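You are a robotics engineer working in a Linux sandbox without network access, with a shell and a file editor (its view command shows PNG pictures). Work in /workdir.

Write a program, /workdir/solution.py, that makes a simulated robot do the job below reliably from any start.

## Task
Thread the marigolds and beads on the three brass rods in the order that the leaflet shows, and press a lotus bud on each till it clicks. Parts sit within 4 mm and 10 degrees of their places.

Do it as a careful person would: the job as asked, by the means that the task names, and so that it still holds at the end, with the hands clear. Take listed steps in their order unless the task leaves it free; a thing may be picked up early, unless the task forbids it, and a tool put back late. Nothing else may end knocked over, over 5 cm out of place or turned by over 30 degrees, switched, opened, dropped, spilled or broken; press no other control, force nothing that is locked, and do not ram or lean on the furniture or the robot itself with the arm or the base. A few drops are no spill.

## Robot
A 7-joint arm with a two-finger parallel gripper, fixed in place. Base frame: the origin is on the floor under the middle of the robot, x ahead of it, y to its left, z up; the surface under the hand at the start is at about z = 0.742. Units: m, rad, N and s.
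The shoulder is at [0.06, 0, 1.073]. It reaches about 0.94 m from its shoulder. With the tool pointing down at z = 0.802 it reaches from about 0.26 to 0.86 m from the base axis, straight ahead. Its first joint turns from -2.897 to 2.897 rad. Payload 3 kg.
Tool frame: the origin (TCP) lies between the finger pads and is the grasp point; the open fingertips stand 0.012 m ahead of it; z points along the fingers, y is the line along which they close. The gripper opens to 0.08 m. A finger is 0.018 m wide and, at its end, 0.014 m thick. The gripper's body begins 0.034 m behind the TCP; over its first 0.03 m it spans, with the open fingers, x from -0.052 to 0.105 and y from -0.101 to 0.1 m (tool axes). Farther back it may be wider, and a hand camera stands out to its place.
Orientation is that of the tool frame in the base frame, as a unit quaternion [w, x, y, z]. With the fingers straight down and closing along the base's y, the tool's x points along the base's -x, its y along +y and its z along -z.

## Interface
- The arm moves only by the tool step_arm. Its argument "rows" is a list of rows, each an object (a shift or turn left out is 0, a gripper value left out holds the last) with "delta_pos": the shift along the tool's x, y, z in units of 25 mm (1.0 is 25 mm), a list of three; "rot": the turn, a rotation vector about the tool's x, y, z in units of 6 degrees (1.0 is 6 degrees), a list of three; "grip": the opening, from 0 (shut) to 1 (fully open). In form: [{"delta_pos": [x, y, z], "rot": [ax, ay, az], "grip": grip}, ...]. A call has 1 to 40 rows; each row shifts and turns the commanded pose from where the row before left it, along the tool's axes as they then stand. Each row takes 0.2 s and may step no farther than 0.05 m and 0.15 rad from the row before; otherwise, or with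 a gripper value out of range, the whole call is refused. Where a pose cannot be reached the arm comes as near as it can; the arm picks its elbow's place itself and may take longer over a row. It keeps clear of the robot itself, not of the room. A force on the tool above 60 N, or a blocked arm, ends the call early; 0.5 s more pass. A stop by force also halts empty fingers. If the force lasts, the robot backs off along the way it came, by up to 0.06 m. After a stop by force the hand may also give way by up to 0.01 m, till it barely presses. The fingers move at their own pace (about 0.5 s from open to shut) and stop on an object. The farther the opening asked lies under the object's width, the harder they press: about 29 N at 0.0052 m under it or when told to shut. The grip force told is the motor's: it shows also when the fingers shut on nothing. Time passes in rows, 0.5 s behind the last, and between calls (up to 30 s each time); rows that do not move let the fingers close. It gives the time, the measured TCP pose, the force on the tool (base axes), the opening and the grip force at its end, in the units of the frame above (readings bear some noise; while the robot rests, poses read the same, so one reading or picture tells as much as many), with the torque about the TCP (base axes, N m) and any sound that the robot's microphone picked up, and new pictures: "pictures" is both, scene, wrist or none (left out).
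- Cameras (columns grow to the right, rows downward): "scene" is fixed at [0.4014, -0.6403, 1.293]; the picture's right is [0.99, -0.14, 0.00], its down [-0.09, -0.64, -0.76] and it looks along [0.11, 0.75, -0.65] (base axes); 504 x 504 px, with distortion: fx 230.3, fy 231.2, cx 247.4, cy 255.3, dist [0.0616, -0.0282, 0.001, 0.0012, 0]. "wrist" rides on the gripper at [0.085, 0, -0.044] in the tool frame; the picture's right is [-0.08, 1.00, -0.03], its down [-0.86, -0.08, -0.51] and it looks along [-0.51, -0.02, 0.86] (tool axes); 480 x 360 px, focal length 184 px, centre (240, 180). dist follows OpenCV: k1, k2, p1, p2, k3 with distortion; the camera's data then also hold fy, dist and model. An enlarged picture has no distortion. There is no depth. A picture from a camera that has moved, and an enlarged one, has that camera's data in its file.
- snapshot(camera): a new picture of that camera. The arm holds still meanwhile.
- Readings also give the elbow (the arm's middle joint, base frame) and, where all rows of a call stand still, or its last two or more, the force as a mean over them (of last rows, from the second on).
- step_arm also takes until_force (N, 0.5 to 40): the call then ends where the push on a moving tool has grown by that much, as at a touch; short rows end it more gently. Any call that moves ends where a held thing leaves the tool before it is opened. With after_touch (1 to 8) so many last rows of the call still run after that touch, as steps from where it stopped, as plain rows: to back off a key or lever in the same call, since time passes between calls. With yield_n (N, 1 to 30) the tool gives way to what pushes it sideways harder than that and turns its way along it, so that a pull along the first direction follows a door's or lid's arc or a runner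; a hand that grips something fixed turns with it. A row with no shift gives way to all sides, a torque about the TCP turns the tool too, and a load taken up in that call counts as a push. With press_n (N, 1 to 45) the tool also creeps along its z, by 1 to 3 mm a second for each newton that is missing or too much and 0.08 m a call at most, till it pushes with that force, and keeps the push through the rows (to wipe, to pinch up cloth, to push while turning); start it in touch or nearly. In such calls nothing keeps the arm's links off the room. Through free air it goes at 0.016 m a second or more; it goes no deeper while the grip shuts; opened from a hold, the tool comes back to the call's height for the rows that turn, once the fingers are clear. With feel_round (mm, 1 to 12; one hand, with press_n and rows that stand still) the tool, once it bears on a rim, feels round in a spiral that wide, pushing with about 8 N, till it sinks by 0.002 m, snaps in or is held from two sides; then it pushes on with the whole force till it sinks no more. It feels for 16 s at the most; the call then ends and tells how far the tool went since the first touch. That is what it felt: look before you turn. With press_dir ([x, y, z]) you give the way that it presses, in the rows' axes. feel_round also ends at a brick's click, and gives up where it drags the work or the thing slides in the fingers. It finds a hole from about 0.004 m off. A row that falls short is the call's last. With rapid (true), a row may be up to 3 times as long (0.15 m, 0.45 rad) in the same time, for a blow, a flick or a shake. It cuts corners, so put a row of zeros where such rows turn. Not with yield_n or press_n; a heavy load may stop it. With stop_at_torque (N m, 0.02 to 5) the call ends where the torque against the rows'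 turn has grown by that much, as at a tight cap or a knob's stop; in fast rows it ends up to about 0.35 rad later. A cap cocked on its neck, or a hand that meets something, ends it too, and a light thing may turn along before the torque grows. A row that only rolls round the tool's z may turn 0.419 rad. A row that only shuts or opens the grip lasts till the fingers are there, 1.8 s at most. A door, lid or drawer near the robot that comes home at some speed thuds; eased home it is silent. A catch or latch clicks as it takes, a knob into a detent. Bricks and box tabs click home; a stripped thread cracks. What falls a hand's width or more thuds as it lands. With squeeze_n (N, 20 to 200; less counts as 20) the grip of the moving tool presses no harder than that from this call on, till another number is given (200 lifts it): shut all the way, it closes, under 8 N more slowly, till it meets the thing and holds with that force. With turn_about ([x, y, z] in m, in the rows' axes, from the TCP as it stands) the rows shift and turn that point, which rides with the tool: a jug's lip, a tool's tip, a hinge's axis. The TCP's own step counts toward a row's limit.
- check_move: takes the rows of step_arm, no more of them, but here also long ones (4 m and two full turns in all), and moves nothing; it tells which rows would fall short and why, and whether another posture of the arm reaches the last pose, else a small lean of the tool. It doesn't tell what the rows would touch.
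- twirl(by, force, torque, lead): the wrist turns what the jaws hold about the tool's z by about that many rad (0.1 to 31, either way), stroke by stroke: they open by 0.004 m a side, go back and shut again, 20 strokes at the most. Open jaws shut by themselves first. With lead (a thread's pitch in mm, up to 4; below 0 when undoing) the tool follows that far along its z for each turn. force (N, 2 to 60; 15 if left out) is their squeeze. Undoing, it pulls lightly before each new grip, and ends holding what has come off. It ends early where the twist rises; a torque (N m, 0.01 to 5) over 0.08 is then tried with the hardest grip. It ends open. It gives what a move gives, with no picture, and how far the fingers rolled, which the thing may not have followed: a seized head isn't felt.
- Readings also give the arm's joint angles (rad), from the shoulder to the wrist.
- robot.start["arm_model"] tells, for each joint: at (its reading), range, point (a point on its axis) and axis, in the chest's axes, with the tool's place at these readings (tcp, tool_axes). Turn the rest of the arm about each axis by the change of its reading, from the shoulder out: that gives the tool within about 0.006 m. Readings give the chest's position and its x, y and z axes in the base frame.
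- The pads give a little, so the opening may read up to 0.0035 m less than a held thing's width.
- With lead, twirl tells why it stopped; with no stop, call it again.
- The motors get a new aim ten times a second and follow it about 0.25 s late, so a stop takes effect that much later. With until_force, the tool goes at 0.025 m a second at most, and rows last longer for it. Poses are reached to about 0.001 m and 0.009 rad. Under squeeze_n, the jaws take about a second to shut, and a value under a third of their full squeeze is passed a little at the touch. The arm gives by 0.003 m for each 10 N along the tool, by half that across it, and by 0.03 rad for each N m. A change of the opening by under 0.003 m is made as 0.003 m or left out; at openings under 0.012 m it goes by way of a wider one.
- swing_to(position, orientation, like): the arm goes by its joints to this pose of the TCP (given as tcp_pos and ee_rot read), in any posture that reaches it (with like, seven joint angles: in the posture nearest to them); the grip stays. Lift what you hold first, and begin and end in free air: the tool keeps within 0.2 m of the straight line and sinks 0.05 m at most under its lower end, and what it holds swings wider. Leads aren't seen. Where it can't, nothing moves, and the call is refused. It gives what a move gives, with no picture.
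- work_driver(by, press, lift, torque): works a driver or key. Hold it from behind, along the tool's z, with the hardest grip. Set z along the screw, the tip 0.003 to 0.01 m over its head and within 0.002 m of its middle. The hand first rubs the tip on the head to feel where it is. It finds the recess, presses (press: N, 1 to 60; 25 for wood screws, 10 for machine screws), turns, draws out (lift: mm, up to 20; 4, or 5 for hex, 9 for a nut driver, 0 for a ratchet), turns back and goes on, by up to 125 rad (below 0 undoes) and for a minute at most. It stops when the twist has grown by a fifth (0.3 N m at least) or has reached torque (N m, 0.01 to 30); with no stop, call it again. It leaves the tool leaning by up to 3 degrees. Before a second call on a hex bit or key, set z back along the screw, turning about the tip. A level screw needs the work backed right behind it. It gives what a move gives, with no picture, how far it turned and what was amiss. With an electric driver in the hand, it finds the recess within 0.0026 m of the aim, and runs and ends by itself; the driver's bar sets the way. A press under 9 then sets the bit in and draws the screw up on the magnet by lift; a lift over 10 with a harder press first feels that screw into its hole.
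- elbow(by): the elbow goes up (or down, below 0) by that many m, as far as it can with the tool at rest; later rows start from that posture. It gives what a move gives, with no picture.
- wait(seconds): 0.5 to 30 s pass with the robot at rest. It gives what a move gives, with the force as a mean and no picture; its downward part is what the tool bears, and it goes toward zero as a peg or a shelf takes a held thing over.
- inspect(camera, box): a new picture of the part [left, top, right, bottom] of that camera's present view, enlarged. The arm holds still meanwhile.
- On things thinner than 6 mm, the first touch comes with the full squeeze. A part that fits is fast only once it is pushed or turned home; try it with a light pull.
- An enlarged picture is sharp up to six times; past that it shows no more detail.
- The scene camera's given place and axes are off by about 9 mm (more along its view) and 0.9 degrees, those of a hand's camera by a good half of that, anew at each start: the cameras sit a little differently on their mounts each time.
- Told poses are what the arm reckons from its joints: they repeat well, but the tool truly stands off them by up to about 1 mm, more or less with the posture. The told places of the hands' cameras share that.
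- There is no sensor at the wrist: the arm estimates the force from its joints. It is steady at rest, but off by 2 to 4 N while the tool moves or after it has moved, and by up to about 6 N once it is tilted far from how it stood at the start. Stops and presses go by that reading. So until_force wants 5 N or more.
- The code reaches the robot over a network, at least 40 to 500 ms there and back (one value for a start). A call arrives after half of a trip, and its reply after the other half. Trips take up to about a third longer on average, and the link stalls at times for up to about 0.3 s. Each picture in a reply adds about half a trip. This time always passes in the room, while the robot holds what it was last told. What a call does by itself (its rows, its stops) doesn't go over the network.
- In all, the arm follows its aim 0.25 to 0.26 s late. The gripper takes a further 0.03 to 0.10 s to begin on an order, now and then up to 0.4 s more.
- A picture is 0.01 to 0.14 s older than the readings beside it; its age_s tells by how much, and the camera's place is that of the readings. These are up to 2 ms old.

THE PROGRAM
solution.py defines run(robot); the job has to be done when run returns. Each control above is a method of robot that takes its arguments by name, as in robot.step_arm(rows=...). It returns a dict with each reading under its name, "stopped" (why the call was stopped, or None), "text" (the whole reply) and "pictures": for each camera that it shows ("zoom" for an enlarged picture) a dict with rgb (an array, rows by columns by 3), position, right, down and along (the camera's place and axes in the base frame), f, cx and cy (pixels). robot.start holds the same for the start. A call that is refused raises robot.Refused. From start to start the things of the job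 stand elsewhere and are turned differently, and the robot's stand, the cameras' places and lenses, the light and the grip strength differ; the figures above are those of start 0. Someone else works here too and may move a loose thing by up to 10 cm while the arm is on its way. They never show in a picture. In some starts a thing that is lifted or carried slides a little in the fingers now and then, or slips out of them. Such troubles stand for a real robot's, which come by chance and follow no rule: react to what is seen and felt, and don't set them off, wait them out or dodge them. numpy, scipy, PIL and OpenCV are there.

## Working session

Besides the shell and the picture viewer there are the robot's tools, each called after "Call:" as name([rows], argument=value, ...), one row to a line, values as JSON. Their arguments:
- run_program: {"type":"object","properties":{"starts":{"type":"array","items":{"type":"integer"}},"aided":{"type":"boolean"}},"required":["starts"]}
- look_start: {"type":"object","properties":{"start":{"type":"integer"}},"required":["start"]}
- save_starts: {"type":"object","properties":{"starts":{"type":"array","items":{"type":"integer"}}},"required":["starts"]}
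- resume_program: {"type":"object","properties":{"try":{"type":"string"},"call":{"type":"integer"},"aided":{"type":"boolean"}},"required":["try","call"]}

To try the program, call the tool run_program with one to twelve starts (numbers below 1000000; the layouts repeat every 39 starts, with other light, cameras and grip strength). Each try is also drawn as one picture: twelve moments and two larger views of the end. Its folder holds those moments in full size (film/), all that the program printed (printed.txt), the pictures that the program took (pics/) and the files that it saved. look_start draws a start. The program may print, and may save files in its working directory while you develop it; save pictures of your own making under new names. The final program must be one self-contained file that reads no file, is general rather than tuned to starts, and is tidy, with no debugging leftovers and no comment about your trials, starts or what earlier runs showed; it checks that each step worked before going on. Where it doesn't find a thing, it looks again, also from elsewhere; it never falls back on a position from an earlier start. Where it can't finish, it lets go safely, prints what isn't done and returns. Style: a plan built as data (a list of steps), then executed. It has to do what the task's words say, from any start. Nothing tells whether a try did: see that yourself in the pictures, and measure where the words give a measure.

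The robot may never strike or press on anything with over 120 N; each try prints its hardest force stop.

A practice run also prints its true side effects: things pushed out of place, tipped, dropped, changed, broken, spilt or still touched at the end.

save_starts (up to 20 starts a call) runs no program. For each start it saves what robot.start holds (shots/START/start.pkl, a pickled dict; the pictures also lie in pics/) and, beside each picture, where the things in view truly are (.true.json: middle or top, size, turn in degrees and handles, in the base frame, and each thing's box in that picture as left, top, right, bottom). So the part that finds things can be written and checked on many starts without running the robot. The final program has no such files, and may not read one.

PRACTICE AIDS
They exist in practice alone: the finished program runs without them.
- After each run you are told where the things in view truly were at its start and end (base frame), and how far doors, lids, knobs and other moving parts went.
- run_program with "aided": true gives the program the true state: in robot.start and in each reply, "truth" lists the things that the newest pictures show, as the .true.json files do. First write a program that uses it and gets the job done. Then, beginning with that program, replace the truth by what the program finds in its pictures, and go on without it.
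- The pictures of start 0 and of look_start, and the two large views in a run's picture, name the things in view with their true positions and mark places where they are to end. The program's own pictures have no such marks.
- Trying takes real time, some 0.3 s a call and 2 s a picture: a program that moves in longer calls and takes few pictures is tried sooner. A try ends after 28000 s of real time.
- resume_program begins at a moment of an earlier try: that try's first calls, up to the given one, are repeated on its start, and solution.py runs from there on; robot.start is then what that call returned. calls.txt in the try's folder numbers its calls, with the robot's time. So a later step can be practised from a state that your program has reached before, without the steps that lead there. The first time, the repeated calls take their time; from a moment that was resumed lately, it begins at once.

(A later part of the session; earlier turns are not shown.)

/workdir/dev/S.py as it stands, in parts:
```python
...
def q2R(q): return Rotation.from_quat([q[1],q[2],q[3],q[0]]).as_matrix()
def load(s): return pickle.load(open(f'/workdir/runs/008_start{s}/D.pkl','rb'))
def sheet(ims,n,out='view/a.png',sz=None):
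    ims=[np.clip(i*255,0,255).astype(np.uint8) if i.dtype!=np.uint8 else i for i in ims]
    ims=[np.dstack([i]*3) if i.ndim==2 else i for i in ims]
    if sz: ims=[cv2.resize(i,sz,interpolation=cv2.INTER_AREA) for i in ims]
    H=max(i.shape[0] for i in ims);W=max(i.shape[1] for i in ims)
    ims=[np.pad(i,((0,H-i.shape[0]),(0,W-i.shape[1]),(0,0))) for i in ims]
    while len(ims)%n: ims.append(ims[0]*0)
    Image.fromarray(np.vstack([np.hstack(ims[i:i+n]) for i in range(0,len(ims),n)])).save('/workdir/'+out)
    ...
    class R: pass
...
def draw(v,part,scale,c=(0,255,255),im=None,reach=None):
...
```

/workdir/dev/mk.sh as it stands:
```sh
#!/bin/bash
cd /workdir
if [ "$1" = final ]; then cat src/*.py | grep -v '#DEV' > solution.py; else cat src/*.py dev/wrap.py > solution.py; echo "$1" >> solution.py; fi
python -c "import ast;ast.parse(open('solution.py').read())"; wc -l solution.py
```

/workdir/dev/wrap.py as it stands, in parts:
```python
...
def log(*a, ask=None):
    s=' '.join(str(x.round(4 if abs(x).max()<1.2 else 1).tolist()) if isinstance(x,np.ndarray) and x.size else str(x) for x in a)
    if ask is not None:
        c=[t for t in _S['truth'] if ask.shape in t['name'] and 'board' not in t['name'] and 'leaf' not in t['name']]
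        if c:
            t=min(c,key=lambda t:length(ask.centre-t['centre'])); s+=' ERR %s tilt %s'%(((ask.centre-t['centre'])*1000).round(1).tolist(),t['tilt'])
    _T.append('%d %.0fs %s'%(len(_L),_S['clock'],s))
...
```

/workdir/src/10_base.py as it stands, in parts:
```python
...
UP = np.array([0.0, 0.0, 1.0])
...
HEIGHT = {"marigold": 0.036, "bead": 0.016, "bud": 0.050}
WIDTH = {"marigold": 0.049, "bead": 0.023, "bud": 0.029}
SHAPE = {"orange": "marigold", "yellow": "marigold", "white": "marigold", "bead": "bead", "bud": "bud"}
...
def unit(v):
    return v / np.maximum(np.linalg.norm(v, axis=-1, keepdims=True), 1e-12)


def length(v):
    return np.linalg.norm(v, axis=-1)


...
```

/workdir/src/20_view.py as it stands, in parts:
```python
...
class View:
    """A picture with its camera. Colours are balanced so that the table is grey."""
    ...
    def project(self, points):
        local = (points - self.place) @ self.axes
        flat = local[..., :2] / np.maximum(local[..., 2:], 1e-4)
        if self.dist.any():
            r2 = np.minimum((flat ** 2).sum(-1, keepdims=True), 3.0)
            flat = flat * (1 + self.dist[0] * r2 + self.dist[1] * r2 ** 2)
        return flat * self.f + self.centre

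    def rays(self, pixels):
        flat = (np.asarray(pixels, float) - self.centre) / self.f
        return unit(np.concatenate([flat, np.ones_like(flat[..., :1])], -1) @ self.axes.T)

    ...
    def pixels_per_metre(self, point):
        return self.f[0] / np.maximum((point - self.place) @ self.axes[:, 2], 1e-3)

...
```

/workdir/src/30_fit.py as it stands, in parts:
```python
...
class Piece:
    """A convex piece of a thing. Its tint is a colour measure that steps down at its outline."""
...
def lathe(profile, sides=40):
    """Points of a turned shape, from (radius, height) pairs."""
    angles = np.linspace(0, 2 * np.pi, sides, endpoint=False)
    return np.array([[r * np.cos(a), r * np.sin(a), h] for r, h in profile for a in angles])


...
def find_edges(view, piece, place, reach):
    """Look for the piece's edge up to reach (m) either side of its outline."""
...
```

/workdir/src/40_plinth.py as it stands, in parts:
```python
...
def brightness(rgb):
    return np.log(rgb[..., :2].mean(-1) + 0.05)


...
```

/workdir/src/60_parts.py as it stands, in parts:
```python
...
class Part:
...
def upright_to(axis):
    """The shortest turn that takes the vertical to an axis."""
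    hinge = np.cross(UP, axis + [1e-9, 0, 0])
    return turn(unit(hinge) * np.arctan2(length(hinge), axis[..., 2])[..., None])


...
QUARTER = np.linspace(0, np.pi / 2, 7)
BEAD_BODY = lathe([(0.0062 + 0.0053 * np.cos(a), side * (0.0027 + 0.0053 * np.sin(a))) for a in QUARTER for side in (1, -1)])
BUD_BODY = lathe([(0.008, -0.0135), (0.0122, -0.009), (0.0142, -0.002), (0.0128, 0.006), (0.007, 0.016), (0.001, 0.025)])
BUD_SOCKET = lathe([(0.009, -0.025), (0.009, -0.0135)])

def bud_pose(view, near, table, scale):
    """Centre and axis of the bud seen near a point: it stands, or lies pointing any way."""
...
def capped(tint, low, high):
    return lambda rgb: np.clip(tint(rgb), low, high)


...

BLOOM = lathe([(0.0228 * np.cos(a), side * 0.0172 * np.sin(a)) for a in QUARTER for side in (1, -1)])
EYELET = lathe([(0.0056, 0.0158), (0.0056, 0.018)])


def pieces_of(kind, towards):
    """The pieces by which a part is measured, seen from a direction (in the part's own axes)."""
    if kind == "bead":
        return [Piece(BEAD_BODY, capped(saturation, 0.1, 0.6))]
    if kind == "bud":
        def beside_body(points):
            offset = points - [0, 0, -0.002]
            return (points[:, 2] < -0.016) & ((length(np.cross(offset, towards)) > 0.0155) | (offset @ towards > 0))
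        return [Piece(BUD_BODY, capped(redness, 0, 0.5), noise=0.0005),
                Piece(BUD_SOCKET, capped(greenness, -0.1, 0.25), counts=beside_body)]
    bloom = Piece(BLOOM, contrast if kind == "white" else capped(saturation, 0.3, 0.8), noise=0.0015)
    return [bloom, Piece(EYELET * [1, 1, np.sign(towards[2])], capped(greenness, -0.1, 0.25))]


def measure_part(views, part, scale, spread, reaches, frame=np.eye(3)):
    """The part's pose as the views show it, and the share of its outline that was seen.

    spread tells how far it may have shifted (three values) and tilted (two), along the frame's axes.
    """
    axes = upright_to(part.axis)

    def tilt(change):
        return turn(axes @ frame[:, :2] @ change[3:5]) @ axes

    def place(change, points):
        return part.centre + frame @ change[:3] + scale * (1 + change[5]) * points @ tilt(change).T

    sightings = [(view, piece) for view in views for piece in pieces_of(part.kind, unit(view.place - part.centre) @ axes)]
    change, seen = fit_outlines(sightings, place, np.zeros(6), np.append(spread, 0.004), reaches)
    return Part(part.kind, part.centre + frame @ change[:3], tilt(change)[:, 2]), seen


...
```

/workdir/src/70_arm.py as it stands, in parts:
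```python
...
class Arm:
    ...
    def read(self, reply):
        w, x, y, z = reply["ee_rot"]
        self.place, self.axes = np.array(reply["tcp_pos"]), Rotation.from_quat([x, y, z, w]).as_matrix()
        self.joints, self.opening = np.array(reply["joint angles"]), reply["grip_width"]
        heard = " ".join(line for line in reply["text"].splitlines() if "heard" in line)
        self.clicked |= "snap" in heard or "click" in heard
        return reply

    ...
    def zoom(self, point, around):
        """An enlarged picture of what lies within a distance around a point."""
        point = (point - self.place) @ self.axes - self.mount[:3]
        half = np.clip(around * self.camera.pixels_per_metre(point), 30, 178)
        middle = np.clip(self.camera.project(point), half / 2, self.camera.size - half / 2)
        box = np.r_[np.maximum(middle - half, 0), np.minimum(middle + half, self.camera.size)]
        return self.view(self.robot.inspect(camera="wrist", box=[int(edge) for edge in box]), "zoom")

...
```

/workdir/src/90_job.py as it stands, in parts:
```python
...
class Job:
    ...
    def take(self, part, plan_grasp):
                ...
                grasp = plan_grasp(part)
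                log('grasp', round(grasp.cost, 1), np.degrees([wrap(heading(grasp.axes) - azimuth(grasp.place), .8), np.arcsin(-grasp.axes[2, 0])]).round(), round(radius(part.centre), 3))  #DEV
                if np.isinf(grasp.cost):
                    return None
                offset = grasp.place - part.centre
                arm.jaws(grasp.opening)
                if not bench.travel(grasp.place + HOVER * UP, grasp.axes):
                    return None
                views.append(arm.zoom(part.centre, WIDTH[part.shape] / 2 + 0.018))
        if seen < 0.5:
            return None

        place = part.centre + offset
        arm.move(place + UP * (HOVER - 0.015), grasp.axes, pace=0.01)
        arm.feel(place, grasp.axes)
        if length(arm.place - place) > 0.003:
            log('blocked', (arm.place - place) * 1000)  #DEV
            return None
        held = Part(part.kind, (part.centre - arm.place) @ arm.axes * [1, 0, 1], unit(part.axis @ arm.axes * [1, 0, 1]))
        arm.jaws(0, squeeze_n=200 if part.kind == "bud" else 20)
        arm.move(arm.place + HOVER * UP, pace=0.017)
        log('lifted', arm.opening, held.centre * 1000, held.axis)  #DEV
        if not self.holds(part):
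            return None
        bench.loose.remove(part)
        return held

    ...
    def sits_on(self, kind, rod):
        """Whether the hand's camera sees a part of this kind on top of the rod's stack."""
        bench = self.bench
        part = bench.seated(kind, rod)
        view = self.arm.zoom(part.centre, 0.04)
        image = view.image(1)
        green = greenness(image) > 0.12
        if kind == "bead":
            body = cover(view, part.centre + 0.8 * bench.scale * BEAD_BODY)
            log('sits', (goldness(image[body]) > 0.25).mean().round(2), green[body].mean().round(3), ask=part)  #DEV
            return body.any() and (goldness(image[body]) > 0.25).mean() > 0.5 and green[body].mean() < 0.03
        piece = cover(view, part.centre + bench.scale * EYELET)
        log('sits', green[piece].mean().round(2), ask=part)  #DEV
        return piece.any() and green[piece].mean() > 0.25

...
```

View /workdir/view/a.png

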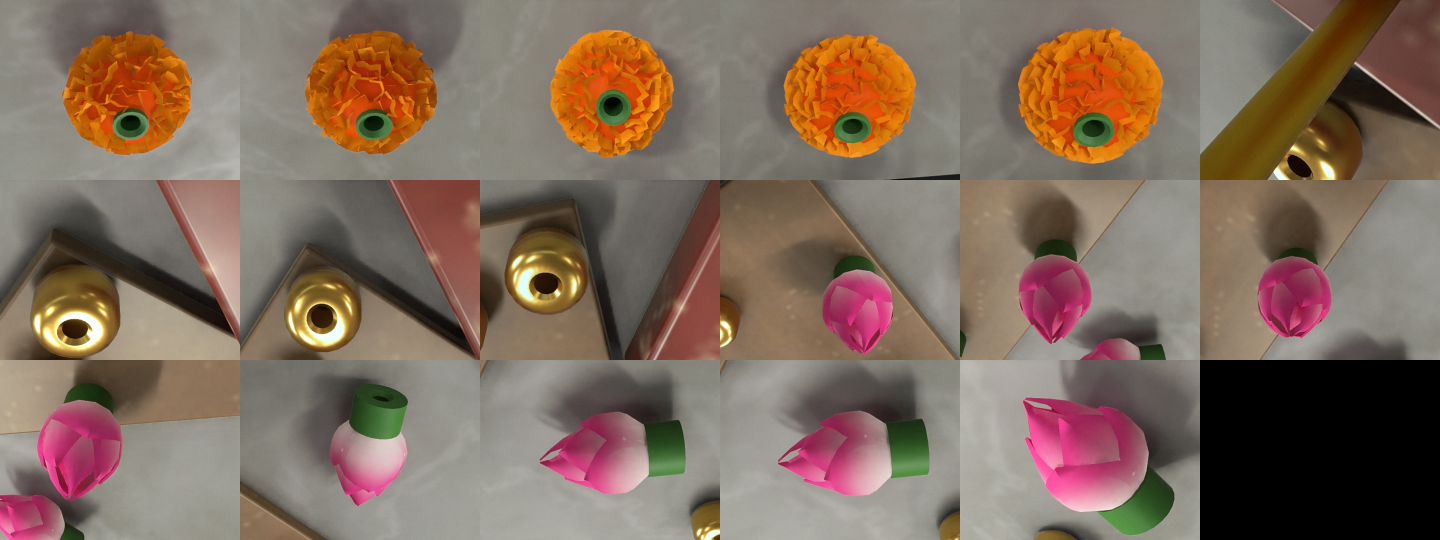

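```bash
cd /workdir && python - <<'E'
s=open('src/60_parts.py').read()
s=s.replace('''BLOOM = lathe([(0.0228 * np.cos(a), side * 0.0172 * np.sin(a)) for a in QUARTER for side in (1, -1)])
EYELET = lathe([(0.0056, 0.0158), (0.0056, 0.018)])
''','''BLOOM = lathe([(0.007 + 0.0172 * np.cos(a), side * 0.0172 * np.sin(a)) for a in QUARTER for side in (1, -1)])
EYELET = lathe([(0.0060, 0.0155), (0.0050, 0.018)])
MOUTH = lathe([(0.0032, 0.018)])
''')
s=s.replace('''    return [bloom, Piece(EYELET * [1, 1, np.sign(towards[2])], capped(greenness, -0.1, 0.25))]''','''    side = [1, 1, np.sign(towards[2])]
    return [bloom, Piece(EYELET * side, capped(greenness, -0.3, 0.25)), Piece(MOUTH * side, lambda rgb: -brightness(rgb), samples=24)]''')
s=s.replace("capped(saturation, 0.1, 0.6)","capped(saturation, 0.1, 0.8)")
open('src/60_parts.py','w').write(s)
E
cat > dev/u5.py <<'E'
from S import *
D=pickle.load(open('runs/009_start0/D.pkl','rb')); C=pickle.load(open('dev/cal.pkl','rb')); w,m,pose=C[0]
V=[View(d[2],q2R(d[1]['ee_rot']),m,np.ones(3)) for d in D]
wz=V[0].raw[20:60,20:60].mean((0,1)); wz/=wz.mean()
for v in V: v.white=wz
s=1.069; ims=[]
for kind,idx,ax in(('orange',[0,1,2,3,4],UP),('bead',[6,7,8],UP),('bud',[9,10,11,12],UP),('bud',[13,14,15,16],None)):
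    vs=[V[i] for i in idx]; c=np.array(D[idx[0]][0])
    if ax is None: c,ax=bud_pose(vs[1],c,.742,s)
    p,seen=measure_part(vs,Part(kind,c,ax),s,[.004]*3+[.1]*2,(.005,.003,.0015,.0012))
    print(kind,seen,(p.centre-D[idx[0]][0])*1000,p.axis)
    axes=upright_to(p.axis); place=lambda q:p.centre+s*q@axes.T; R={}
    for v in vs:
        for k,piece in enumerate(pieces_of(kind,unit(v.place-p.centre)@axes)):
            e=find_edges(v,piece,place,.0025 if k==0 else .001)
            if e is None: continue
            pts,found,n,wt=e; miss=((found-v.project(place(pts)))*n).sum(1)/v.pixels_per_metre(place(pts))/s
            R.setdefault(k,[]).extend(np.c_[pts[:,2],miss][wt>0])
    for k,r in R.items():
        r=np.array(r)*1000; b=np.round(r[:,0]/(4 if k==0 else 2)); print('  ',k,[(round(r[b==x,0].mean(),1).item(),round(np.median(r[b==x,1]),2).item(),int((b==x).sum())) for x in np.unique(b)])
    ims+=[draw(v,p,s,reach=.0015) for v in vs[-3:]]
sheet(ims,3)
E
python dev/u5.py
```

```text
orange 0.6116666666666667 [-0.8829  0.4467  0.4055] [ 0.0095 -0.0151  0.9998]
   0 [(-8.4, 0.04, 35), (-4.2, 0.33, 36), (0.2, 0.3, 31), (4.2, -0.12, 31), (8.2, -0.56, 32), (12.2, -0.49, 39)]
   1 [(15.5, 0.14, 149), (18.0, 0.22, 64)]
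   2 [(18.0, 0.12, 20)]
bead 0.034722222222222224 [-0.3781  0.8236  1.0451] [-0.0013  0.0009  1.    ]
   0 [(0.4, 0.22, 1), (4.1, -0.12, 9)]
bud 0.014814814814814815 [ 0.4363  0.5786 -0.7858] [-0.0003 -0.0154  0.9999]
   0 [(-2.0, 0.91, 1), (6.0, -0.01, 3), (16.0, 0.69, 1)]Traceback (most recent call last):
  File "/workdir/dev/u5.py", line 20, in <module>
    r=np.array(r)*1000; b=np.round(r[:,0]/(4 if k==0 else 2)); print('  ',k,[(round(r[b==x,0].mean(),1).item(),round(np.median(r[b==x,1]),2).item(),int((b==x).sum())) for x in np.unique(b)])
                                   ~^^^^^
IndexError: too many indices for array: array is 1-dimensional, but 2 were indexed
```

View /workdir/view/a.png

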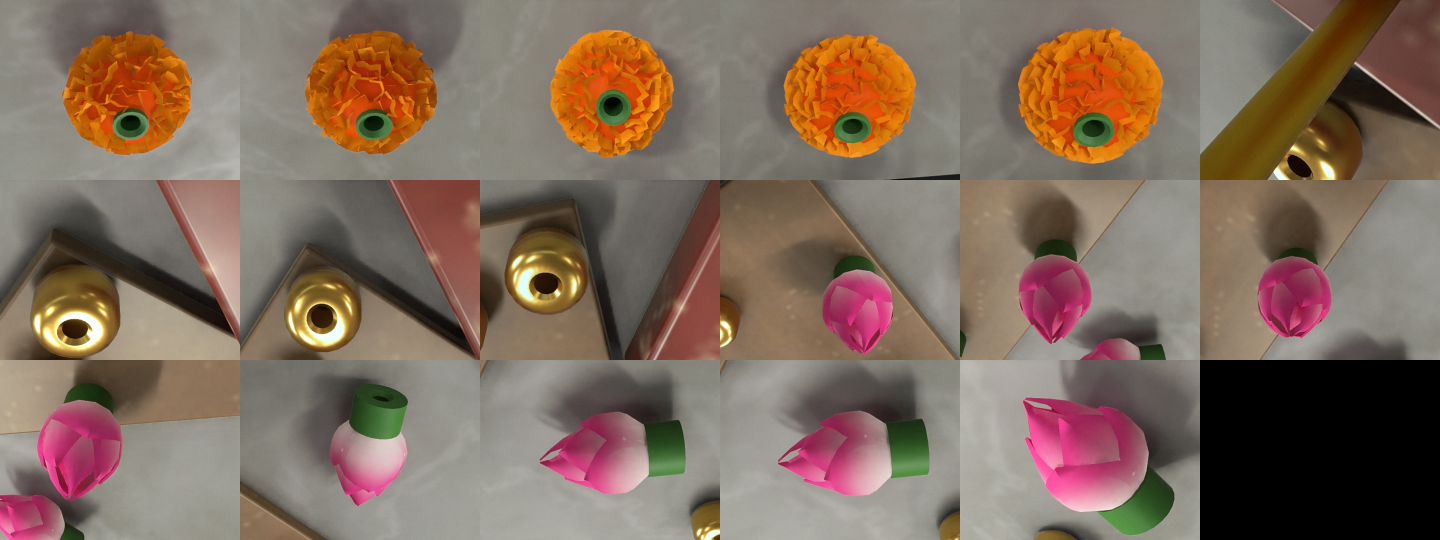

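```bash
cd /workdir && python - <<'E'
s=open('dev/u5.py').read()
s=s.replace("    if ax is None:","""    if kind!='orange':
        A=np.zeros((3,3));B=np.zeros(3)
        px={6:(150,260),7:(165,265),8:(132,180),9:(272,262),10:(190,235),11:(190,232),12:(162,172),13:(255,180),14:(240,185),15:(240,185),16:(252,185)}
        for i in idx:
            r=V[i].rays(px[i]);M=np.eye(3)-np.outer(r,r);A+=M;B+=M@V[i].place
        c=np.linalg.solve(A,B)
    if ax is None:""")
s=s.replace("        r=np.array(r)*1000;","        if not r: continue\n        r=np.array(r)*1000;")
open('dev/u5.py','w').write(s)
E
python dev/u5.py
```

```text
orange 0.6116666666666667 [-0.8829  0.4467  0.4055] [ 0.0095 -0.0151  0.9998]
   0 [(-8.4, 0.04, 35), (-4.2, 0.33, 36), (0.2, 0.3, 31), (4.2, -0.12, 31), (8.2, -0.56, 32), (12.2, -0.49, 39)]
   1 [(15.5, 0.14, 149), (18.0, 0.22, 64)]
   2 [(18.0, 0.12, 20)]
bead 0.8450704225352113 [ -5.2979 -19.6828   0.1714] [-0.0688  0.053   0.9962]
   0 [(-4.1, 0.02, 44), (0.3, -0.27, 7), (4.2, -0.04, 62), (6.4, -0.19, 1)]
bud 0.8168498168498168 [ -4.856  -17.0832  -1.4524] [ 0.012  -0.0116  0.9999]
   0 [(-8.9, -0.03, 45), (-4.4, 0.62, 5), (-1.6, 0.21, 39), (3.7, 0.79, 7), (6.5, 0.14, 31), (12.1, 0.16, 11), (16.3, 0.15, 13), (20.0, 0.27, 8), (23.7, -0.11, 11)]
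   1 [(-24.9, 0.12, 66), (-21.8, 0.4, 3)]
bud 0.6601307189542484 [-1.0292  0.3408 -0.9507] [-0.6813 -0.7313 -0.0311]
   0 [(-13.1, -0.46, 26), (-8.4, 0.13, 11), (-3.7, 0.48, 11), (-0.3, 0.35, 16), (4.5, 0.31, 11), (8.1, -0.28, 17), (12.3, 0.33, 13), (16.4, 0.11, 13), (20.1, -0.02, 14), (23.9, -0.02, 15)]
   1 [(-24.9, 0.1, 61), (-22.2, 0.19, 7), (-20.1, 0.21, 5), (-18.1, 0.17, 5), (-16.5, 0.22, 3)]
```

View /workdir/view/a.png

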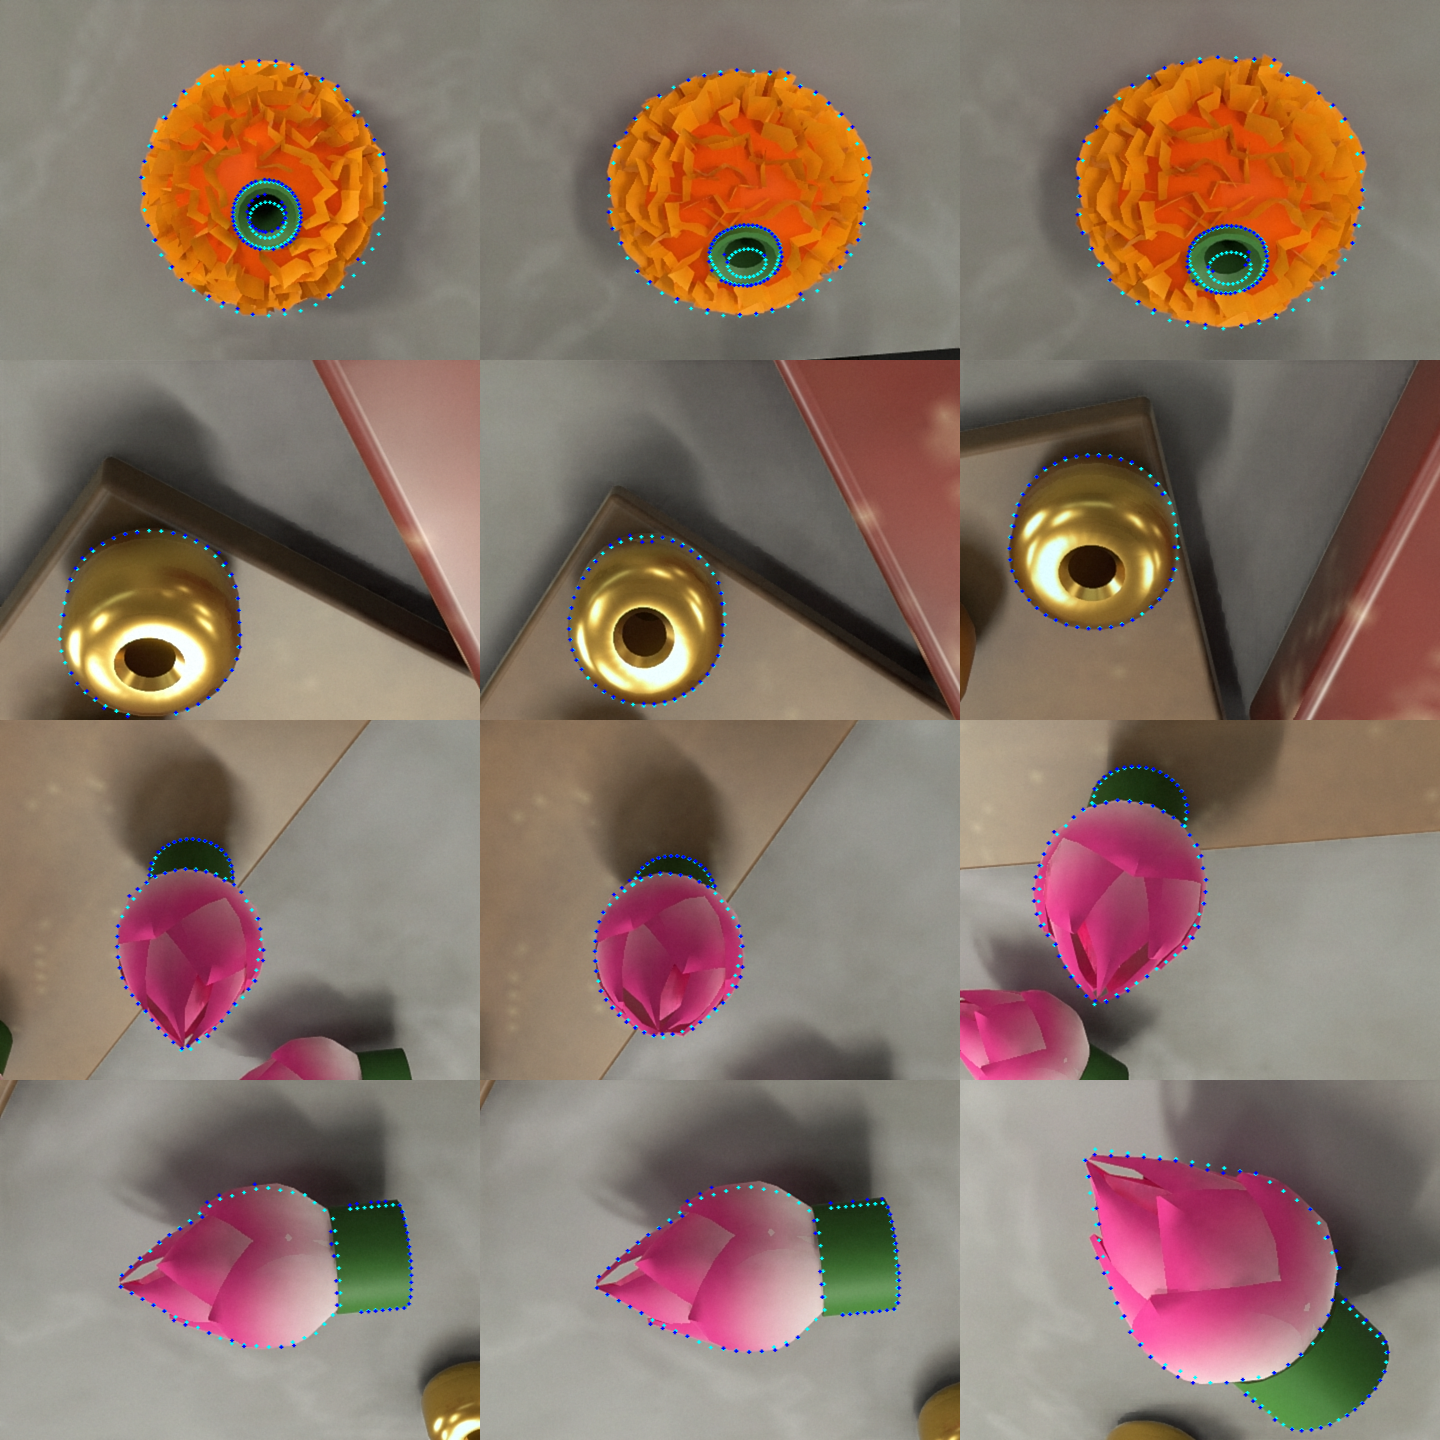

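```bash
cd /workdir && python - <<'E'
s=open('src/60_parts.py').read()
s=s.replace('''EYELET = lathe([(0.0060, 0.0155), (0.0050, 0.018)])
MOUTH = lathe([(0.0032, 0.018)])
''','''EYELET = lathe([(0.0061, 0.0155), (0.0053, 0.018)])
''').replace("0.007 + 0.0172 * np.cos(a), side * 0.0172 * np.sin(a)","0.006 + 0.0184 * np.cos(a), side * 0.0170 * np.sin(a)")
s=s.replace("(0.008, -0.0135), (0.0122, -0.009), (0.0142, -0.002), (0.0128, 0.006), (0.007, 0.016), (0.001, 0.025)","(0.008, -0.013), (0.0122, -0.009), (0.0146, -0.002), (0.013, 0.006), (0.0072, 0.016), (0.001, 0.025)")
s=s.replace("lathe([(0.009, -0.025), (0.009, -0.0135)])","lathe([(0.0092, -0.025), (0.0092, -0.013)])")
a=s.index('    if kind == "bead":\n        return [Piece(BEAD'); b=s.index('def measure_part')
s=s[:a]+'''    if kind == "bud":
        def beside_body(points):
            offset = points - [0, 0, -0.002]
            return (points[:, 2] < -0.016) & ((length(np.cross(offset, towards)) > 0.0155) | (offset @ towards > 0))
        return [Piece(BUD_BODY, capped(redness, 0, 0.5), noise=0.0005),
                Piece(BUD_SOCKET, capped(greenness, -0.1, 0.25), counts=beside_body)]
    near_end = [1, 1, np.sign(towards[2])]
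    if kind == "bead":
        pieces = [Piece(BEAD_BODY, capped(saturation, 0.1, 0.8))]
    else:
        pieces = [Piece(BLOOM, contrast if kind == "white" else capped(saturation, 0.3, 0.8), noise=0.0015),
                  Piece(EYELET * near_end, capped(greenness, -0.3, 0.25))]
    bore = lathe([(0.0033, HEIGHT[SHAPE[kind]] / 2 - 0.0017)]) * near_end
    return pieces + [Piece(bore, lambda rgb: -brightness(rgb), samples=24)] * bool(abs(towards[2]) > 0.65)


'''+s[b:]
open('src/60_parts.py','w').write(s)

s=open('src/90_job.py').read()
s=s.replace('''        if seen < 0.5:
            return None
''','''        if seen < 0.35:
            return None
''')
s=s.replace('''        held = Part(part.kind, (part.centre - arm.place) @ arm.axes * [1, 0, 1], unit(part.axis @ arm.axes * [1, 0, 1]))
''','''        views.append(arm.zoom(part.centre, WIDTH[part.shape] / 2 + 0.018))
        measured, seen = measure_part(views[1:], part, bench.scale, [0.002] * 3 + [0.02] * 2, (0.002, 0.001))
        log('measure', part.kind, len(views), round(seen, 2), measured.centre, measured.axis, ask=measured)  #DEV
        part.centre, part.axis = measured.centre, UP if measured.axis[2] > 0.985 else measured.axis
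        held = Part(part.kind, (part.centre - arm.place) @ arm.axes * [1, 0, 1], unit(part.axis @ arm.axes * [1, 0, 1]))
''')
open('src/90_job.py','w').write(s)
E
python dev/u5.py; dev/mk.sh
```

```text
orange 0.7883333333333333 [-0.7411  0.4626  0.1799] [-0.0009 -0.0161  0.9999]
   0 [(-8.3, -0.1, 31), (-4.1, 0.15, 35), (0.4, 0.07, 38), (4.3, -0.29, 29), (8.2, -0.3, 38), (12.0, -0.11, 41)]
   1 [(15.5, -0.03, 133), (17.9, 0.15, 82)]
   2 [(16.3, -0.03, 99)]
bead 0.8271028037383178 [ -5.3983 -19.5489   0.4571] [-0.0179  0.0056  0.9998]
   0 [(-4.2, -0.01, 48), (-0.3, -0.18, 7), (4.3, -0.08, 63), (6.4, 0.02, 3)]
   1 [(6.3, -0.01, 66)]
bud 0.8717948717948718 [ -4.914  -17.0063  -1.385 ] [ 0.0055 -0.0016  1.    ]
   0 [(-8.8, -0.04, 48), (-4.2, 0.25, 3), (-1.6, -0.1, 40), (4.1, 0.45, 10), (6.5, 0.01, 29), (11.9, -0.02, 12), (16.3, 0.12, 16), (20.4, 0.18, 7), (24.0, -0.04, 9)]
   1 [(-24.9, 0.08, 72), (-21.7, 0.29, 4)]
bud 0.7573770491803279 [-1.1263  0.4281 -0.9762] [-0.6815 -0.7314 -0.0232]
   0 [(-12.9, -0.06, 22), (-8.3, 0.13, 14), (-3.8, 0.34, 9), (-0.4, 0.07, 17), (4.0, 0.12, 13), (7.8, -0.42, 16), (12.1, -0.11, 13), (16.2, -0.03, 16), (20.2, -0.12, 14), (23.9, -0.1, 15)]
   1 [(-24.9, 0.05, 62), (-22.1, 0.17, 9), (-20.0, 0.16, 9), (-18.1, 0.18, 9), (-16.4, 0.15, 4)]
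1408 solution.py
```

Call:
run_program(starts=[7], aided=true)

```text
start 7: the program ran to its end; ended at 533 s after 423 calls; force stops 0; side effects: ms bud1 is still touched; picture: runs/013_start7/film.png
truly, at the start (base frame, m): spire plinth middle [0.443, -0.302, 0.842], turned -122.0 degrees; silk marigold middle [0.522, -0.027, 0.768], turned -25.0 degrees; gilt bead middle [0.5, -0.634, 0.749], turned 20.0 degrees; silk marigold middle [0.582, 0.13, 0.768], turned 48.0 degrees; gilt bead middle [0.291, -0.662, 0.749], turned 4.0 degrees; silk marigold middle [0.479, -0.104, 0.768], turned 44.0 degrees; gilt bead middle [0.352, -0.603, 0.757], turned 76.0 degrees; silk marigold middle [0.589, -0.079, 0.768], turned -36.0 degrees; gilt bead middle [0.379, -0.519, 0.757], turned 76.0 degrees; silk marigold middle [0.768, -0.056, 0.76], turned 127.0 degrees; silk marigold middle [0.548, -0.149, 0.768], turned -50.0 degrees; gilt bead middle [0.595, -0.337, 0.749], turned 129.0 degrees; silk marigold middle [0.605, -0.264, 0.76], turned 50.0 degrees; lotus bud middle [0.444, -0.525, 0.775], turned 49.0 degrees; lotus bud middle [0.411, -0.609, 0.775], turned 29.0 degrees; lotus bud middle [0.556, -0.536, 0.756], turned -145.0 degrees
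truly, at the end (base frame, m): spire plinth middle [0.441, -0.302, 0.842], turned -122.0 degrees; silk marigold middle [0.392, -0.382, 0.783], turned -74.0 degrees; silk marigold middle [0.442, -0.302, 0.8], turned 11.0 degrees; silk marigold middle [0.392, -0.382, 0.838], turned 117.0 degrees; silk marigold middle [0.442, -0.302, 0.855], turned -40.0 degrees; gilt bead middle [0.393, -0.381, 0.811], turned 179.0 degrees; silk marigold middle [0.49, -0.222, 0.783], turned 123.0 degrees; silk marigold middle [0.441, -0.301, 0.91], turned -47.0 degrees; silk marigold middle [0.489, -0.223, 0.838], turned 37.0 degrees; lotus bud middle [0.49, -0.223, 0.885], turned 64.0 degrees; lotus bud middle [0.378, -0.252, 1.093], turned 99.0 degrees; lotus bud middle [0.556, -0.536, 0.756], turned -145.0 degrees
Stopped: the rod could not be reached. Not done: [('cap', 2), ('cap', 1)]
```

```bash
cd /workdir; cat runs/013_start7/log.txt | cut -c1-170 | head -150
```

```text
28 17s plinth [0.4422, -0.3027, 0.7424, -0.5504, 1.0499] [0.1, -3.2, 5.1, -11.3, -1.6, 4.2] [0.1703, 0.3596, 0.4983, 0.6384, 0.8562, 0.4003, 0.3789, 0.093, 0.2395, 0.5416
31 22s leaflet [0.6971, -0.345, 0.7422, -0.0237, 1.1135, 0.999] 0.8499999999999999 [['orange', 'bead', 'yellow'], ['bead', 'yellow', 'bead', 'white', 'bead', 'orange'], [
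47 34s survey {} 15
47 34s STEP ('make_room',)
47 34s later [0.3, 0.4, 0.4, 1.1, 0.9, 2.2, 1.3, 0.9, 4.3, 0.8, 0.3, 0.4, 0.2, 0.3, 0.6]
47 34s STEP ('thread', 'orange', 0)
49 39s measure orange 1 0.57 [0.7684, -0.058, 0.761] [0.0284, -0.0366, 0.9989] ERR [0.4, -2.0, 1.0] tilt 0
49 39s grasp 1.5 [-70.0, 10.0] 0.711
53 44s measure orange 2 0.47 [0.7688, -0.0587, 0.7587] [0.0304, -0.0153, 0.9994] ERR [0.8, -2.7, -1.3] tilt 0
56 48s measure orange 3 0.53 [0.7689, -0.0579, 0.7593] [0.0032, -0.0084, 1.0] ERR [0.9, -1.9, -0.7] tilt 0
58 52s lifted 0.0429 [-0.0, 0.0, -1.6] [-0.1738, 0.0, -0.9848]
58 52s thread 0.6 -48.0
62 57s tip 0 0.94 [1.0, 1.5, 0.0]
64 59s in hand 0.31 [-0.5, -1.4, -1.3] [0.0318, -0.0099, -0.005] ERR [-0.9, -2.0, 1.8] tilt 0
67 64s engage [0.0, 0.0] [0.1, 0.1, -37.8] 38.3 0.0429
70 66s sits 0.44 ERR [0.5, -0.5, 1.4] tilt 0
70 66s STEP ('thread', 'bead', 1)
73 71s measure bead 1 0.72 [0.2888, -0.6645, 0.7507] [0.0188, 0.0244, 0.9995] ERR [-2.2, -2.5, 1.7] tilt 0
73 71s grasp 0.6 [-50.0, -10.0] 0.703
77 76s measure bead 2 0.27 [0.2886, -0.6656, 0.7462] [0.0469, 0.0366, 0.9982] ERR [-7.4, -56.6, -2.8] tilt 0
80 82s measure bead 1 0.58 [0.3513, -0.6047, 0.7557] [-0.0094, -0.0234, 0.9997] ERR [-0.7, -1.7, -1.3] tilt 0
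80 82s grasp 1.4 [70.0, 20.0] 0.671
84 87s measure bead 2 0.51 [0.3512, -0.6038, 0.755] [-0.0632, -0.0134, 0.9979] ERR [-0.8, -0.8, -2.0] tilt 0
87 91s measure bead 3 0.65 [0.3497, -0.604, 0.7562] [0.0055, 0.0002, 1.0] ERR [-2.3, -1.0, -0.8] tilt 0
89 94s lifted 0.0224 [2.4, 0.0, 7.3] [-0.339, -0.0, -0.9408]
89 94s thread 0.2 132.0
93 99s tip 1 0.79 [-0.4783, -0.5965, 0.0]
98 103s in hand 0.44 [-0.8847, -0.5104, 0.1767] [-0.0064, 0.0029, 0.0023] ERR [0.4, -1.3, -1.0] tilt 0
101 108s engage [0.0, 0.0] [-0.1, 0.1, -37.1] 36.9 0.0221
102 109s ! step_arm  ['heard: thud']
104 111s sits 0.9 0.0 ERR [0.7, -0.8, 0.9] tilt 0
104 111s STEP ('thread', 'orange', 2)
107 115s measure orange 1 0.35 [0.521, -0.0261, 0.7635] [-0.0095, 0.0362, 0.9993] ERR [-1.0, 0.9, -4.5] tilt 0
107 115s grasp 5.0 [110.0, 0.0] 0.462
111 119s measure orange 2 0.49 [0.5216, -0.027, 0.7675] [-0.007, 0.0218, 0.9997] ERR [-0.4, 0.0, -0.5] tilt 0
114 123s measure orange 3 0.54 [0.5218, -0.0264, 0.7671] [-0.0175, 0.0174, 0.9997] ERR [-0.2, 0.6, -0.9] tilt 0
116 127s lifted 0.0429 [-0.411, -0.0, 0.3712] [0.0032, -0.0, -1.0]
116 127s thread 0.5 92.0
120 133s tip 2 0.8 [-1.1271, -1.113, 0.0]
122 135s in hand 0.38 [-0.6599, -0.4921, 1.1336] [-0.033, -0.0203, 0.0006] ERR [1.0, 0.3, -0.9] tilt 0
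125 140s engage [0.0, 0.0] [0.0, 0.1, -41.0] 40.3 0.0426
128 143s sits 0.44 ERR [0.3, -0.7, 1.4] tilt 0
128 143s STEP ('thread', 'bead', 0)
131 146s measure bead 1 0.71 [0.2922, -0.6114, 0.7513] [-0.0119, -0.0081, 0.9999] ERR [-3.8, -2.4, 2.3] tilt 0
131 146s grasp 0.9 [70.0, -0.0] 0.654
135 153s measure bead 2 0.6 [0.2929, -0.6109, 0.7513] [0.0579, 0.0259, 0.998] ERR [-3.1, -1.9, 2.3] tilt 0
138 156s measure bead 3 0.81 [0.2951, -0.6105, 0.749] [0.0024, 0.0012, 1.0] ERR [-0.9, -1.5, -0.0] tilt 0
140 160s lifted 0.0234 [-1.5, 0.0, 9.2] [-0.0, 0.0, -1.0]
140 160s thread 0.7 -68.0
144 168s tip 0 0.92 [1.5, 2.3, 0.0]
146 169s in hand 0.79 [-0.3046, -0.3614, 0.0199] [0.0081, 0.0025, 0.0] ERR [0.5, 0.5, 0.3] tilt 1
149 174s engage [0.0, 0.0] [0.3, 0.2, -38.6] 38.6 0.0234
152 176s sits 0.91 0.0 ERR [0.4, 0.1, 0.7] tilt 0
152 176s STEP ('thread', 'yellow', 1)
155 180s measure yellow 1 0.49 [0.5842, 0.1272, 0.7617] [0.04, -0.0268, 0.9988] ERR [2.2, -2.8, -6.3] tilt 0
155 180s grasp 5.3 [-60.0, -0.0] 0.539
159 185s measure yellow 2 0.44 [0.5833, 0.128, 0.7658] [0.0004, 0.0098, 1.0] ERR [1.3, -2.0, -2.2] tilt 0
162 189s measure yellow 3 0.53 [0.5821, 0.1292, 0.7669] [0.0068, -0.0132, 0.9999] ERR [0.1, -0.8, -1.1] tilt 0
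164 193s lifted 0.0426 [1.8, 0.0, -1.0] [0.0026, 0.0, -1.0]
164 193s thread 0.2 -58.0
168 198s tip 1 0.94 [-1.1742, -0.8402, 0.0]
170 199s in hand 0.31 [-0.5045, -0.5911, 0.2761] [-0.0316, -0.0211, 0.0006] ERR [-0.8, -1.6, -0.4] tilt 0
173 204s engage [0.0, 0.0] [0.6, -0.5, -39.1] 38.9 0.0426
174 205s ! step_arm  ['heard: thud']
176 207s sits 0.5 ERR [-1.1, -1.5, 1.2] tilt 0
176 207s STEP ('thread', 'bead', 2)
179 210s measure bead 1 0.69 [0.5938, -0.3404, 0.7508] [0.0189, 0.0196, 0.9996] ERR [-1.2, -3.4, 1.8] tilt 0
179 210s grasp 1.9 [-70.0, -20.0] 0.633
183 216s measure bead 2 0.56 [0.5932, -0.3422, 0.7407] [0.0315, 0.1102, 0.9934] ERR [-1.8, -5.2, -8.3] tilt 0
185 220s ! step_arm stopped in row 9: the force on the tool changed by as much as was asked; the commanded pose now lies on the ro []
185 220s blocked [0.0, -0.2, 5.5]
188 225s measure bead 1 0.69 [0.3786, -0.5219, 0.757] [0.0214, -0.0036, 0.9998] ERR [-0.4, -2.9, 0.0] tilt 0
188 225s grasp 2.2 [20.0, 10.0] 0.611
192 230s measure bead 2 0.46 [0.3797, -0.5208, 0.7562] [-0.0474, -0.0227, 0.9986] ERR [0.7, -1.8, -0.8] tilt 0
195 234s measure bead 3 0.75 [0.3799, -0.5208, 0.7562] [-0.0015, -0.0005, 1.0] ERR [0.9, -1.8, -0.8] tilt 0
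197 237s lifted 0.0221 [0.8, 0.0, 7.1] [-0.1683, 0.0, -0.9857]
197 237s thread 0.5 102.0
201 244s tip 2 0.7 [-0.4, -2.0, 0.0]
203 245s in hand 0.67 [0.1727, 0.3173, 0.0631] [0.0252, 0.0107, -0.0039] ERR [0.1, -0.5, -1.0] tilt 1
206 250s engage [0.0, 0.0] [0.1, 0.7, -36.2] 36.6 0.0221
209 252s sits 0.92 0.0 ERR [-0.8, -2.2, 0.7] tilt 0
209 252s STEP ('thread', 'yellow', 0)
212 257s measure yellow 1 0.45 [0.6041, -0.2657, 0.7616] [0.0447, 0.0249, 0.9987] ERR [-0.9, -1.7, 1.6] tilt 0
212 257s grasp 1.9 [50.0, -10.0] 0.606
216 262s measure yellow 2 0.57 [0.6047, -0.2648, 0.7593] [0.0148, 0.0056, 0.9999] ERR [-0.3, -0.8, -0.7] tilt 0
219 265s measure yellow 3 0.63 [0.6046, -0.265, 0.7594] [0.0141, 0.0097, 0.9999] ERR [-0.4, -1.0, -0.6] tilt 0
221 269s lifted 0.0429 [-0.0769, 0.0, -0.3544] [0.1727, 0.0, -0.985]
221 269s thread 0.6 42.0
225 274s tip 0 0.94 [0.5349, 1.0738, 0.0]
227 275s in hand 0.29 [-0.8, -0.2, 1.3] [-0.0261, -0.0084, -0.0042] ERR [1.4, -1.4, -1.2] tilt 0
230 280s engage [0.0, 0.0] [-0.8, -0.4, -39.8] 39.6 0.0426
233 283s sits 0.55 ERR [0.4, -0.7, 1.0] tilt 0
233 283s STEP ('thread', 'bead', 1)
236 289s measure bead 1 0.64 [0.4976, -0.6347, 0.751] [0.0198, -0.0086, 0.9998] ERR [-2.4, -0.7, 2.0] tilt 0
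236 289s grasp 2.9 [200.0, -10.0] 0.771
240 295s measure bead 2 0.65 [0.4981, -0.6336, 0.7465] [0.0266, -0.0054, 0.9996] ERR [-1.9, 0.4, -2.5] tilt 0
243 299s measure bead 3 0.63 [0.4992, -0.6341, 0.7479] [0.0042, -0.0043, 1.0] ERR [-0.8, -0.1, -1.1] tilt 0
245 303s lifted 0.0231 [0.9, -0.0, 6.2] [0.169, -0.0, -0.9856]
245 303s thread 0.3 -68.0
249 312s tip 1 0.93 [-0.5366, -0.5904, 0.0]
251 314s in hand 0.75 [0.9971, -0.4496, -0.2767] [0.0116, -0.0001, 0.0021] ERR [-0.7, -0.8, -0.4] tilt 0
254 319s engage [0.0, 0.0] [0.3, 0.3, -35.1] 35.0 0.0231
255 320s ! step_arm  ['heard: thud']
257 321s sits 0.93 0.0 ERR [-0.5, 0.0, 0.5] tilt 0
257 321s STEP ('thread', 'yellow', 2)
260 324s measure yellow 1 0.52 [0.4803, -0.1064, 0.7625] [0.0421, -0.0221, 0.9989] ERR [1.3, -2.4, -5.5] tilt 0
260 324s grasp 6.8 [-30.0, -0.0] 0.434
264 329s measure yellow 2 0.51 [0.4803, -0.1058, 0.7658] [0.0146, 0.0111, 0.9998] ERR [1.3, -1.8, -2.2] tilt 0
267 332s measure yellow 3 0.51 [0.4791, -0.1046, 0.7671] [0.0117, -0.0058, 0.9999] ERR [0.1, -0.6, -0.9] tilt 0
269 336s lifted 0.0432 [1.6, 0.0, -0.8] [0.0, 0.0, -1.0]
269 336s thread 0.6 62.0
273 343s tip 2 0.91 [-1.5, -1.2, 0.0]
275 345s in hand 0.36 [-0.6634, -0.5983, 1.0164] [-0.0399, -0.0185, 0.001] ERR [1.5, -0.4, -1.0] tilt 0
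278 350s engage [0.0, 0.0] [0.0, -0.1, -39.5] 39.1 0.0429
281 352s sits 0.51 ERR [-0.3, -0.9, 1.0] tilt 0
281 352s STEP ('thread', 'white', 1)
284 357s measure white 1 0.55 [0.5903, -0.0794, 0.7626] [0.0354, 0.0203, 0.9992] ERR [1.3, -0.4, -5.4] tilt 0
284 357s grasp 5.5 [40.0, -0.0] 0.536
288 362s measure white 2 0.57 [0.5893, -0.0794, 0.767] [0.0115, 0.0073, 0.9999] ERR [0.3, -0.4, -1.0] tilt 0
291 365s measure white 3 0.5 [0.5894, -0.0794, 0.7669] [0.0105, 0.009, 0.9999] ERR [0.4, -0.4, -1.1] tilt 0
293 369s lifted 0.0419 [-1.5, -0.0, -0.9] [0.0, 0.0, -1.0]
293 369s thread 0.2 62.0
297 373s tip 1 0.94 [1.2, -0.2, 0.0]
299 375s in hand 0.47 [0.1725, 0.349, 0.0632] [0.0228, 0.0133, 0.0003] ERR [1.2, 0.1, 0.6] tilt 0
302 380s engage [0.0, 0.0] [0.3, -0.1, -39.3] 39.0 0.0416
305 382s sits 0.41 ERR [-0.7, -0.3, 0.8] tilt 0
305 382s STEP ('thread', 'bead', 1)
308 386s measure bead 1 0.62 [0.5949, -0.3389, 0.7521] [-0.0263, -0.0053, 0.9996] ERR [-0.1, -1.9, 3.1] tilt 0
308 386s grasp 1.0 [50.0, -10.0] 0.633
312 391s measure bead 2 0.67 [0.5948, -0.3378, 0.7477] [0.0112, -0.0058, 0.9999] ERR [-0.2, -0.8, -1.3] tilt 0
315 395s measure bead 3 0.85 [0.5938, -0.3381, 0.7492] [0.0013, 0.0026, 1.0] ERR [-1.2, -1.1, 0.2] tilt 0
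317 398s lifted 0.0221 [1.0, -0.0, 5.6] [0.1733, 0.0, -0.9849]
317 398s thread 0.4 32.0
321 403s tip 1 0.84 [-0.6266, -0.9273, 0.0]
323 404s in hand 0.83 [-0.5, -0.2, 2.6] [0.0059, 0.0002, 0.0011] ERR [-0.4, -1.0, -0.1] tilt 1
326 410s engage [0.0, 0.0] [0.2, 0.2, -37.0] 37.3 0.0221
329 412s sits 0.89 0.0 ERR [-0.4, -1.3, 1.0] tilt 0
329 412s STEP ('thread', 'orange', 1)
332 417s measure orange 1 0.52 [0.5479, -0.1528, 0.762] [-0.0054, -0.05, 0.9987] ERR [-0.1, -3.8, -6.0] tilt 0
332 417s grasp 7.4 [-80.0, 0.0] 0.511
336 421s measure orange 2 0.51 [0.5478, -0.1521, 0.7657] [0.0066, -0.0067, 1.0] ERR [-0.2, -3.1, -2.3] tilt 0
339 425s measure orange 3 0.51 [0.548, -0.1503, 0.7671] [-0.0031, -0.0073, 1.0] ERR [0.0, -1.3, -0.9] tilt 0
341 429s lifted 0.0426 [2.1, 0.0, -1.4] [-0.007, 0.0, -1.0]
341 429s thread 0.6 -58.0
345 434s tip 1 0.95 [0.1105, 0.3612, 0.0]
347 435s in hand 0.28 [-0.386, 0.2114, 0.2141] [-0.012, 0.0039, 0.0002] ERR [0.3, -1.0, -0.0] tilt 0
350 440s engage [0.0, 0.0] [0.4, 0.8, -39.0] 38.5 0.0426
353 443s sits 0.58 ERR [-0.2, -1.9, 0.3] tilt 0
353 443s STEP ('cap', 0)
356 447s measure bud 1 0.4 [0.4421, -0.5256, 0.7787] [-0.004, 0.0022, 1.0] ERR [-1.9, -0.6, 3.7] tilt 0
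```

```bash
cd /workdir; tail -n +150 runs/013_start7/log.txt | cut -c1-200 | head -60
```

```text
356 447s measure bud 1 0.4 [0.4421, -0.5256, 0.7787] [-0.004, 0.0022, 1.0] ERR [-1.9, -0.6, 3.7] tilt 0
356 447s grasp 2.0 [-50.0, 0.0] 0.65
360 452s measure bud 2 0.5 [0.4431, -0.526, 0.7735] [-0.0078, -0.0171, 0.9998] ERR [-0.9, -1.0, -1.5] tilt 0
363 456s measure bud 3 0.68 [0.4434, -0.5255, 0.7738] [-0.0048, 0.0025, 1.0] ERR [-0.6, -0.5, -1.2] tilt 0
365 458s lifted 0.0297 [0.2437, 0.0, -0.1702] [-0.0016, -0.0, -1.0]
365 458s thread 1.5 -58.0
369 464s tip 0 0.9 [0.7, 1.5, 0.0]
371 465s in hand 0.8 [-0.463, -0.4259, 0.8316] [0.0208, -0.0062, 0.0002] ERR [-0.3, -0.7, -0.6] tilt 1
374 468s engage [0.0, 0.0] [0.5, -0.5, -7.1] 7.0 0.0297
375 471s ! step_arm stopped in row 8: the force on the tool changed by as much as was asked; the commanded pose now lies on the ro ['heard: snap']
375 471s press 14 True [-0.3, 0.3, -7.7]
377 473s STEP ('cap', 2)
380 477s measure bud 1 0.31 [0.4085, -0.6104, 0.7776] [-0.0013, 0.002, 1.0] ERR [-2.5, -1.4, 2.6] tilt 0
380 477s grasp 1.5 [-50.0, 0.0] 0.703
384 482s measure bud 2 0.51 [0.4094, -0.6107, 0.7733] [-0.018, -0.018, 0.9997] ERR [-1.6, -1.7, -1.7] tilt 0
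387 485s measure bud 3 0.71 [0.4098, -0.6099, 0.774] [-0.0054, 0.0022, 1.0] ERR [-1.2, -0.9, -1.0] tilt 0
389 488s lifted 0.0294 [0.567, -0.0, -0.5574] [0.0018, -0.0, -1.0]
389 488s thread 1.6 92.0
393 496s tip 2 0.54 [-0.1, 5.0, 0.0]
397 500s tip 1 0.82 [-2.4, 2.1, 0.0]
398 500s tip 2 0.9 [-2.4, 1.6, 0.0]
398 500s follow 0.5625967 [0.4438, -0.305, 0.7424, -0.5443, 1.0499] {1: array([ 0.441, -0.303,  0.943]), 2: array([ 0.394, -0.382,  0.871])}
398 500s thread 1.5 91.0
401 506s tip 2 0.57 [4.4, 0.9, 0.0]
405 511s tip 1 0.79 [-2.4, 1.8, 0.0]
406 511s tip 2 0.89 [-2.3, 1.5, 0.0]
406 511s follow 0.5525433 [0.4438, -0.3051, 0.7424, -0.5449, 1.0499] {1: array([ 0.441, -0.303,  0.943]), 2: array([ 0.394, -0.383,  0.871])}
406 511s thread 1.5 91.0
409 516s tip 2 0.54 [-1.6, -1.4, 0.0]
413 521s tip 1 0.81 [-2.6, 2.4, 0.0]
414 521s tip 2 0.89 [-2.4, 1.9, 0.0]
414 521s follow 0.5578904 [0.4438, -0.3053, 0.7424, -0.5454, 1.0499] {1: array([ 0.441, -0.303,  0.943]), 2: array([ 0.393, -0.382,  0.871])}
414 521s thread 1.5 91.0
417 526s tip 2 0.54 [-0.1, 4.9, 0.0]
421 531s tip 1 0.79 [-3.7, 1.0, 0.0]
422 531s tip 2 0.9 [-2.1, 1.3, 0.0]
422 531s follow 0.556071 [0.444, -0.305, 0.7424, -0.5452, 1.0499] {1: array([ 0.44 , -0.304,  0.943]), 2: array([ 0.394, -0.383,  0.871])}
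```

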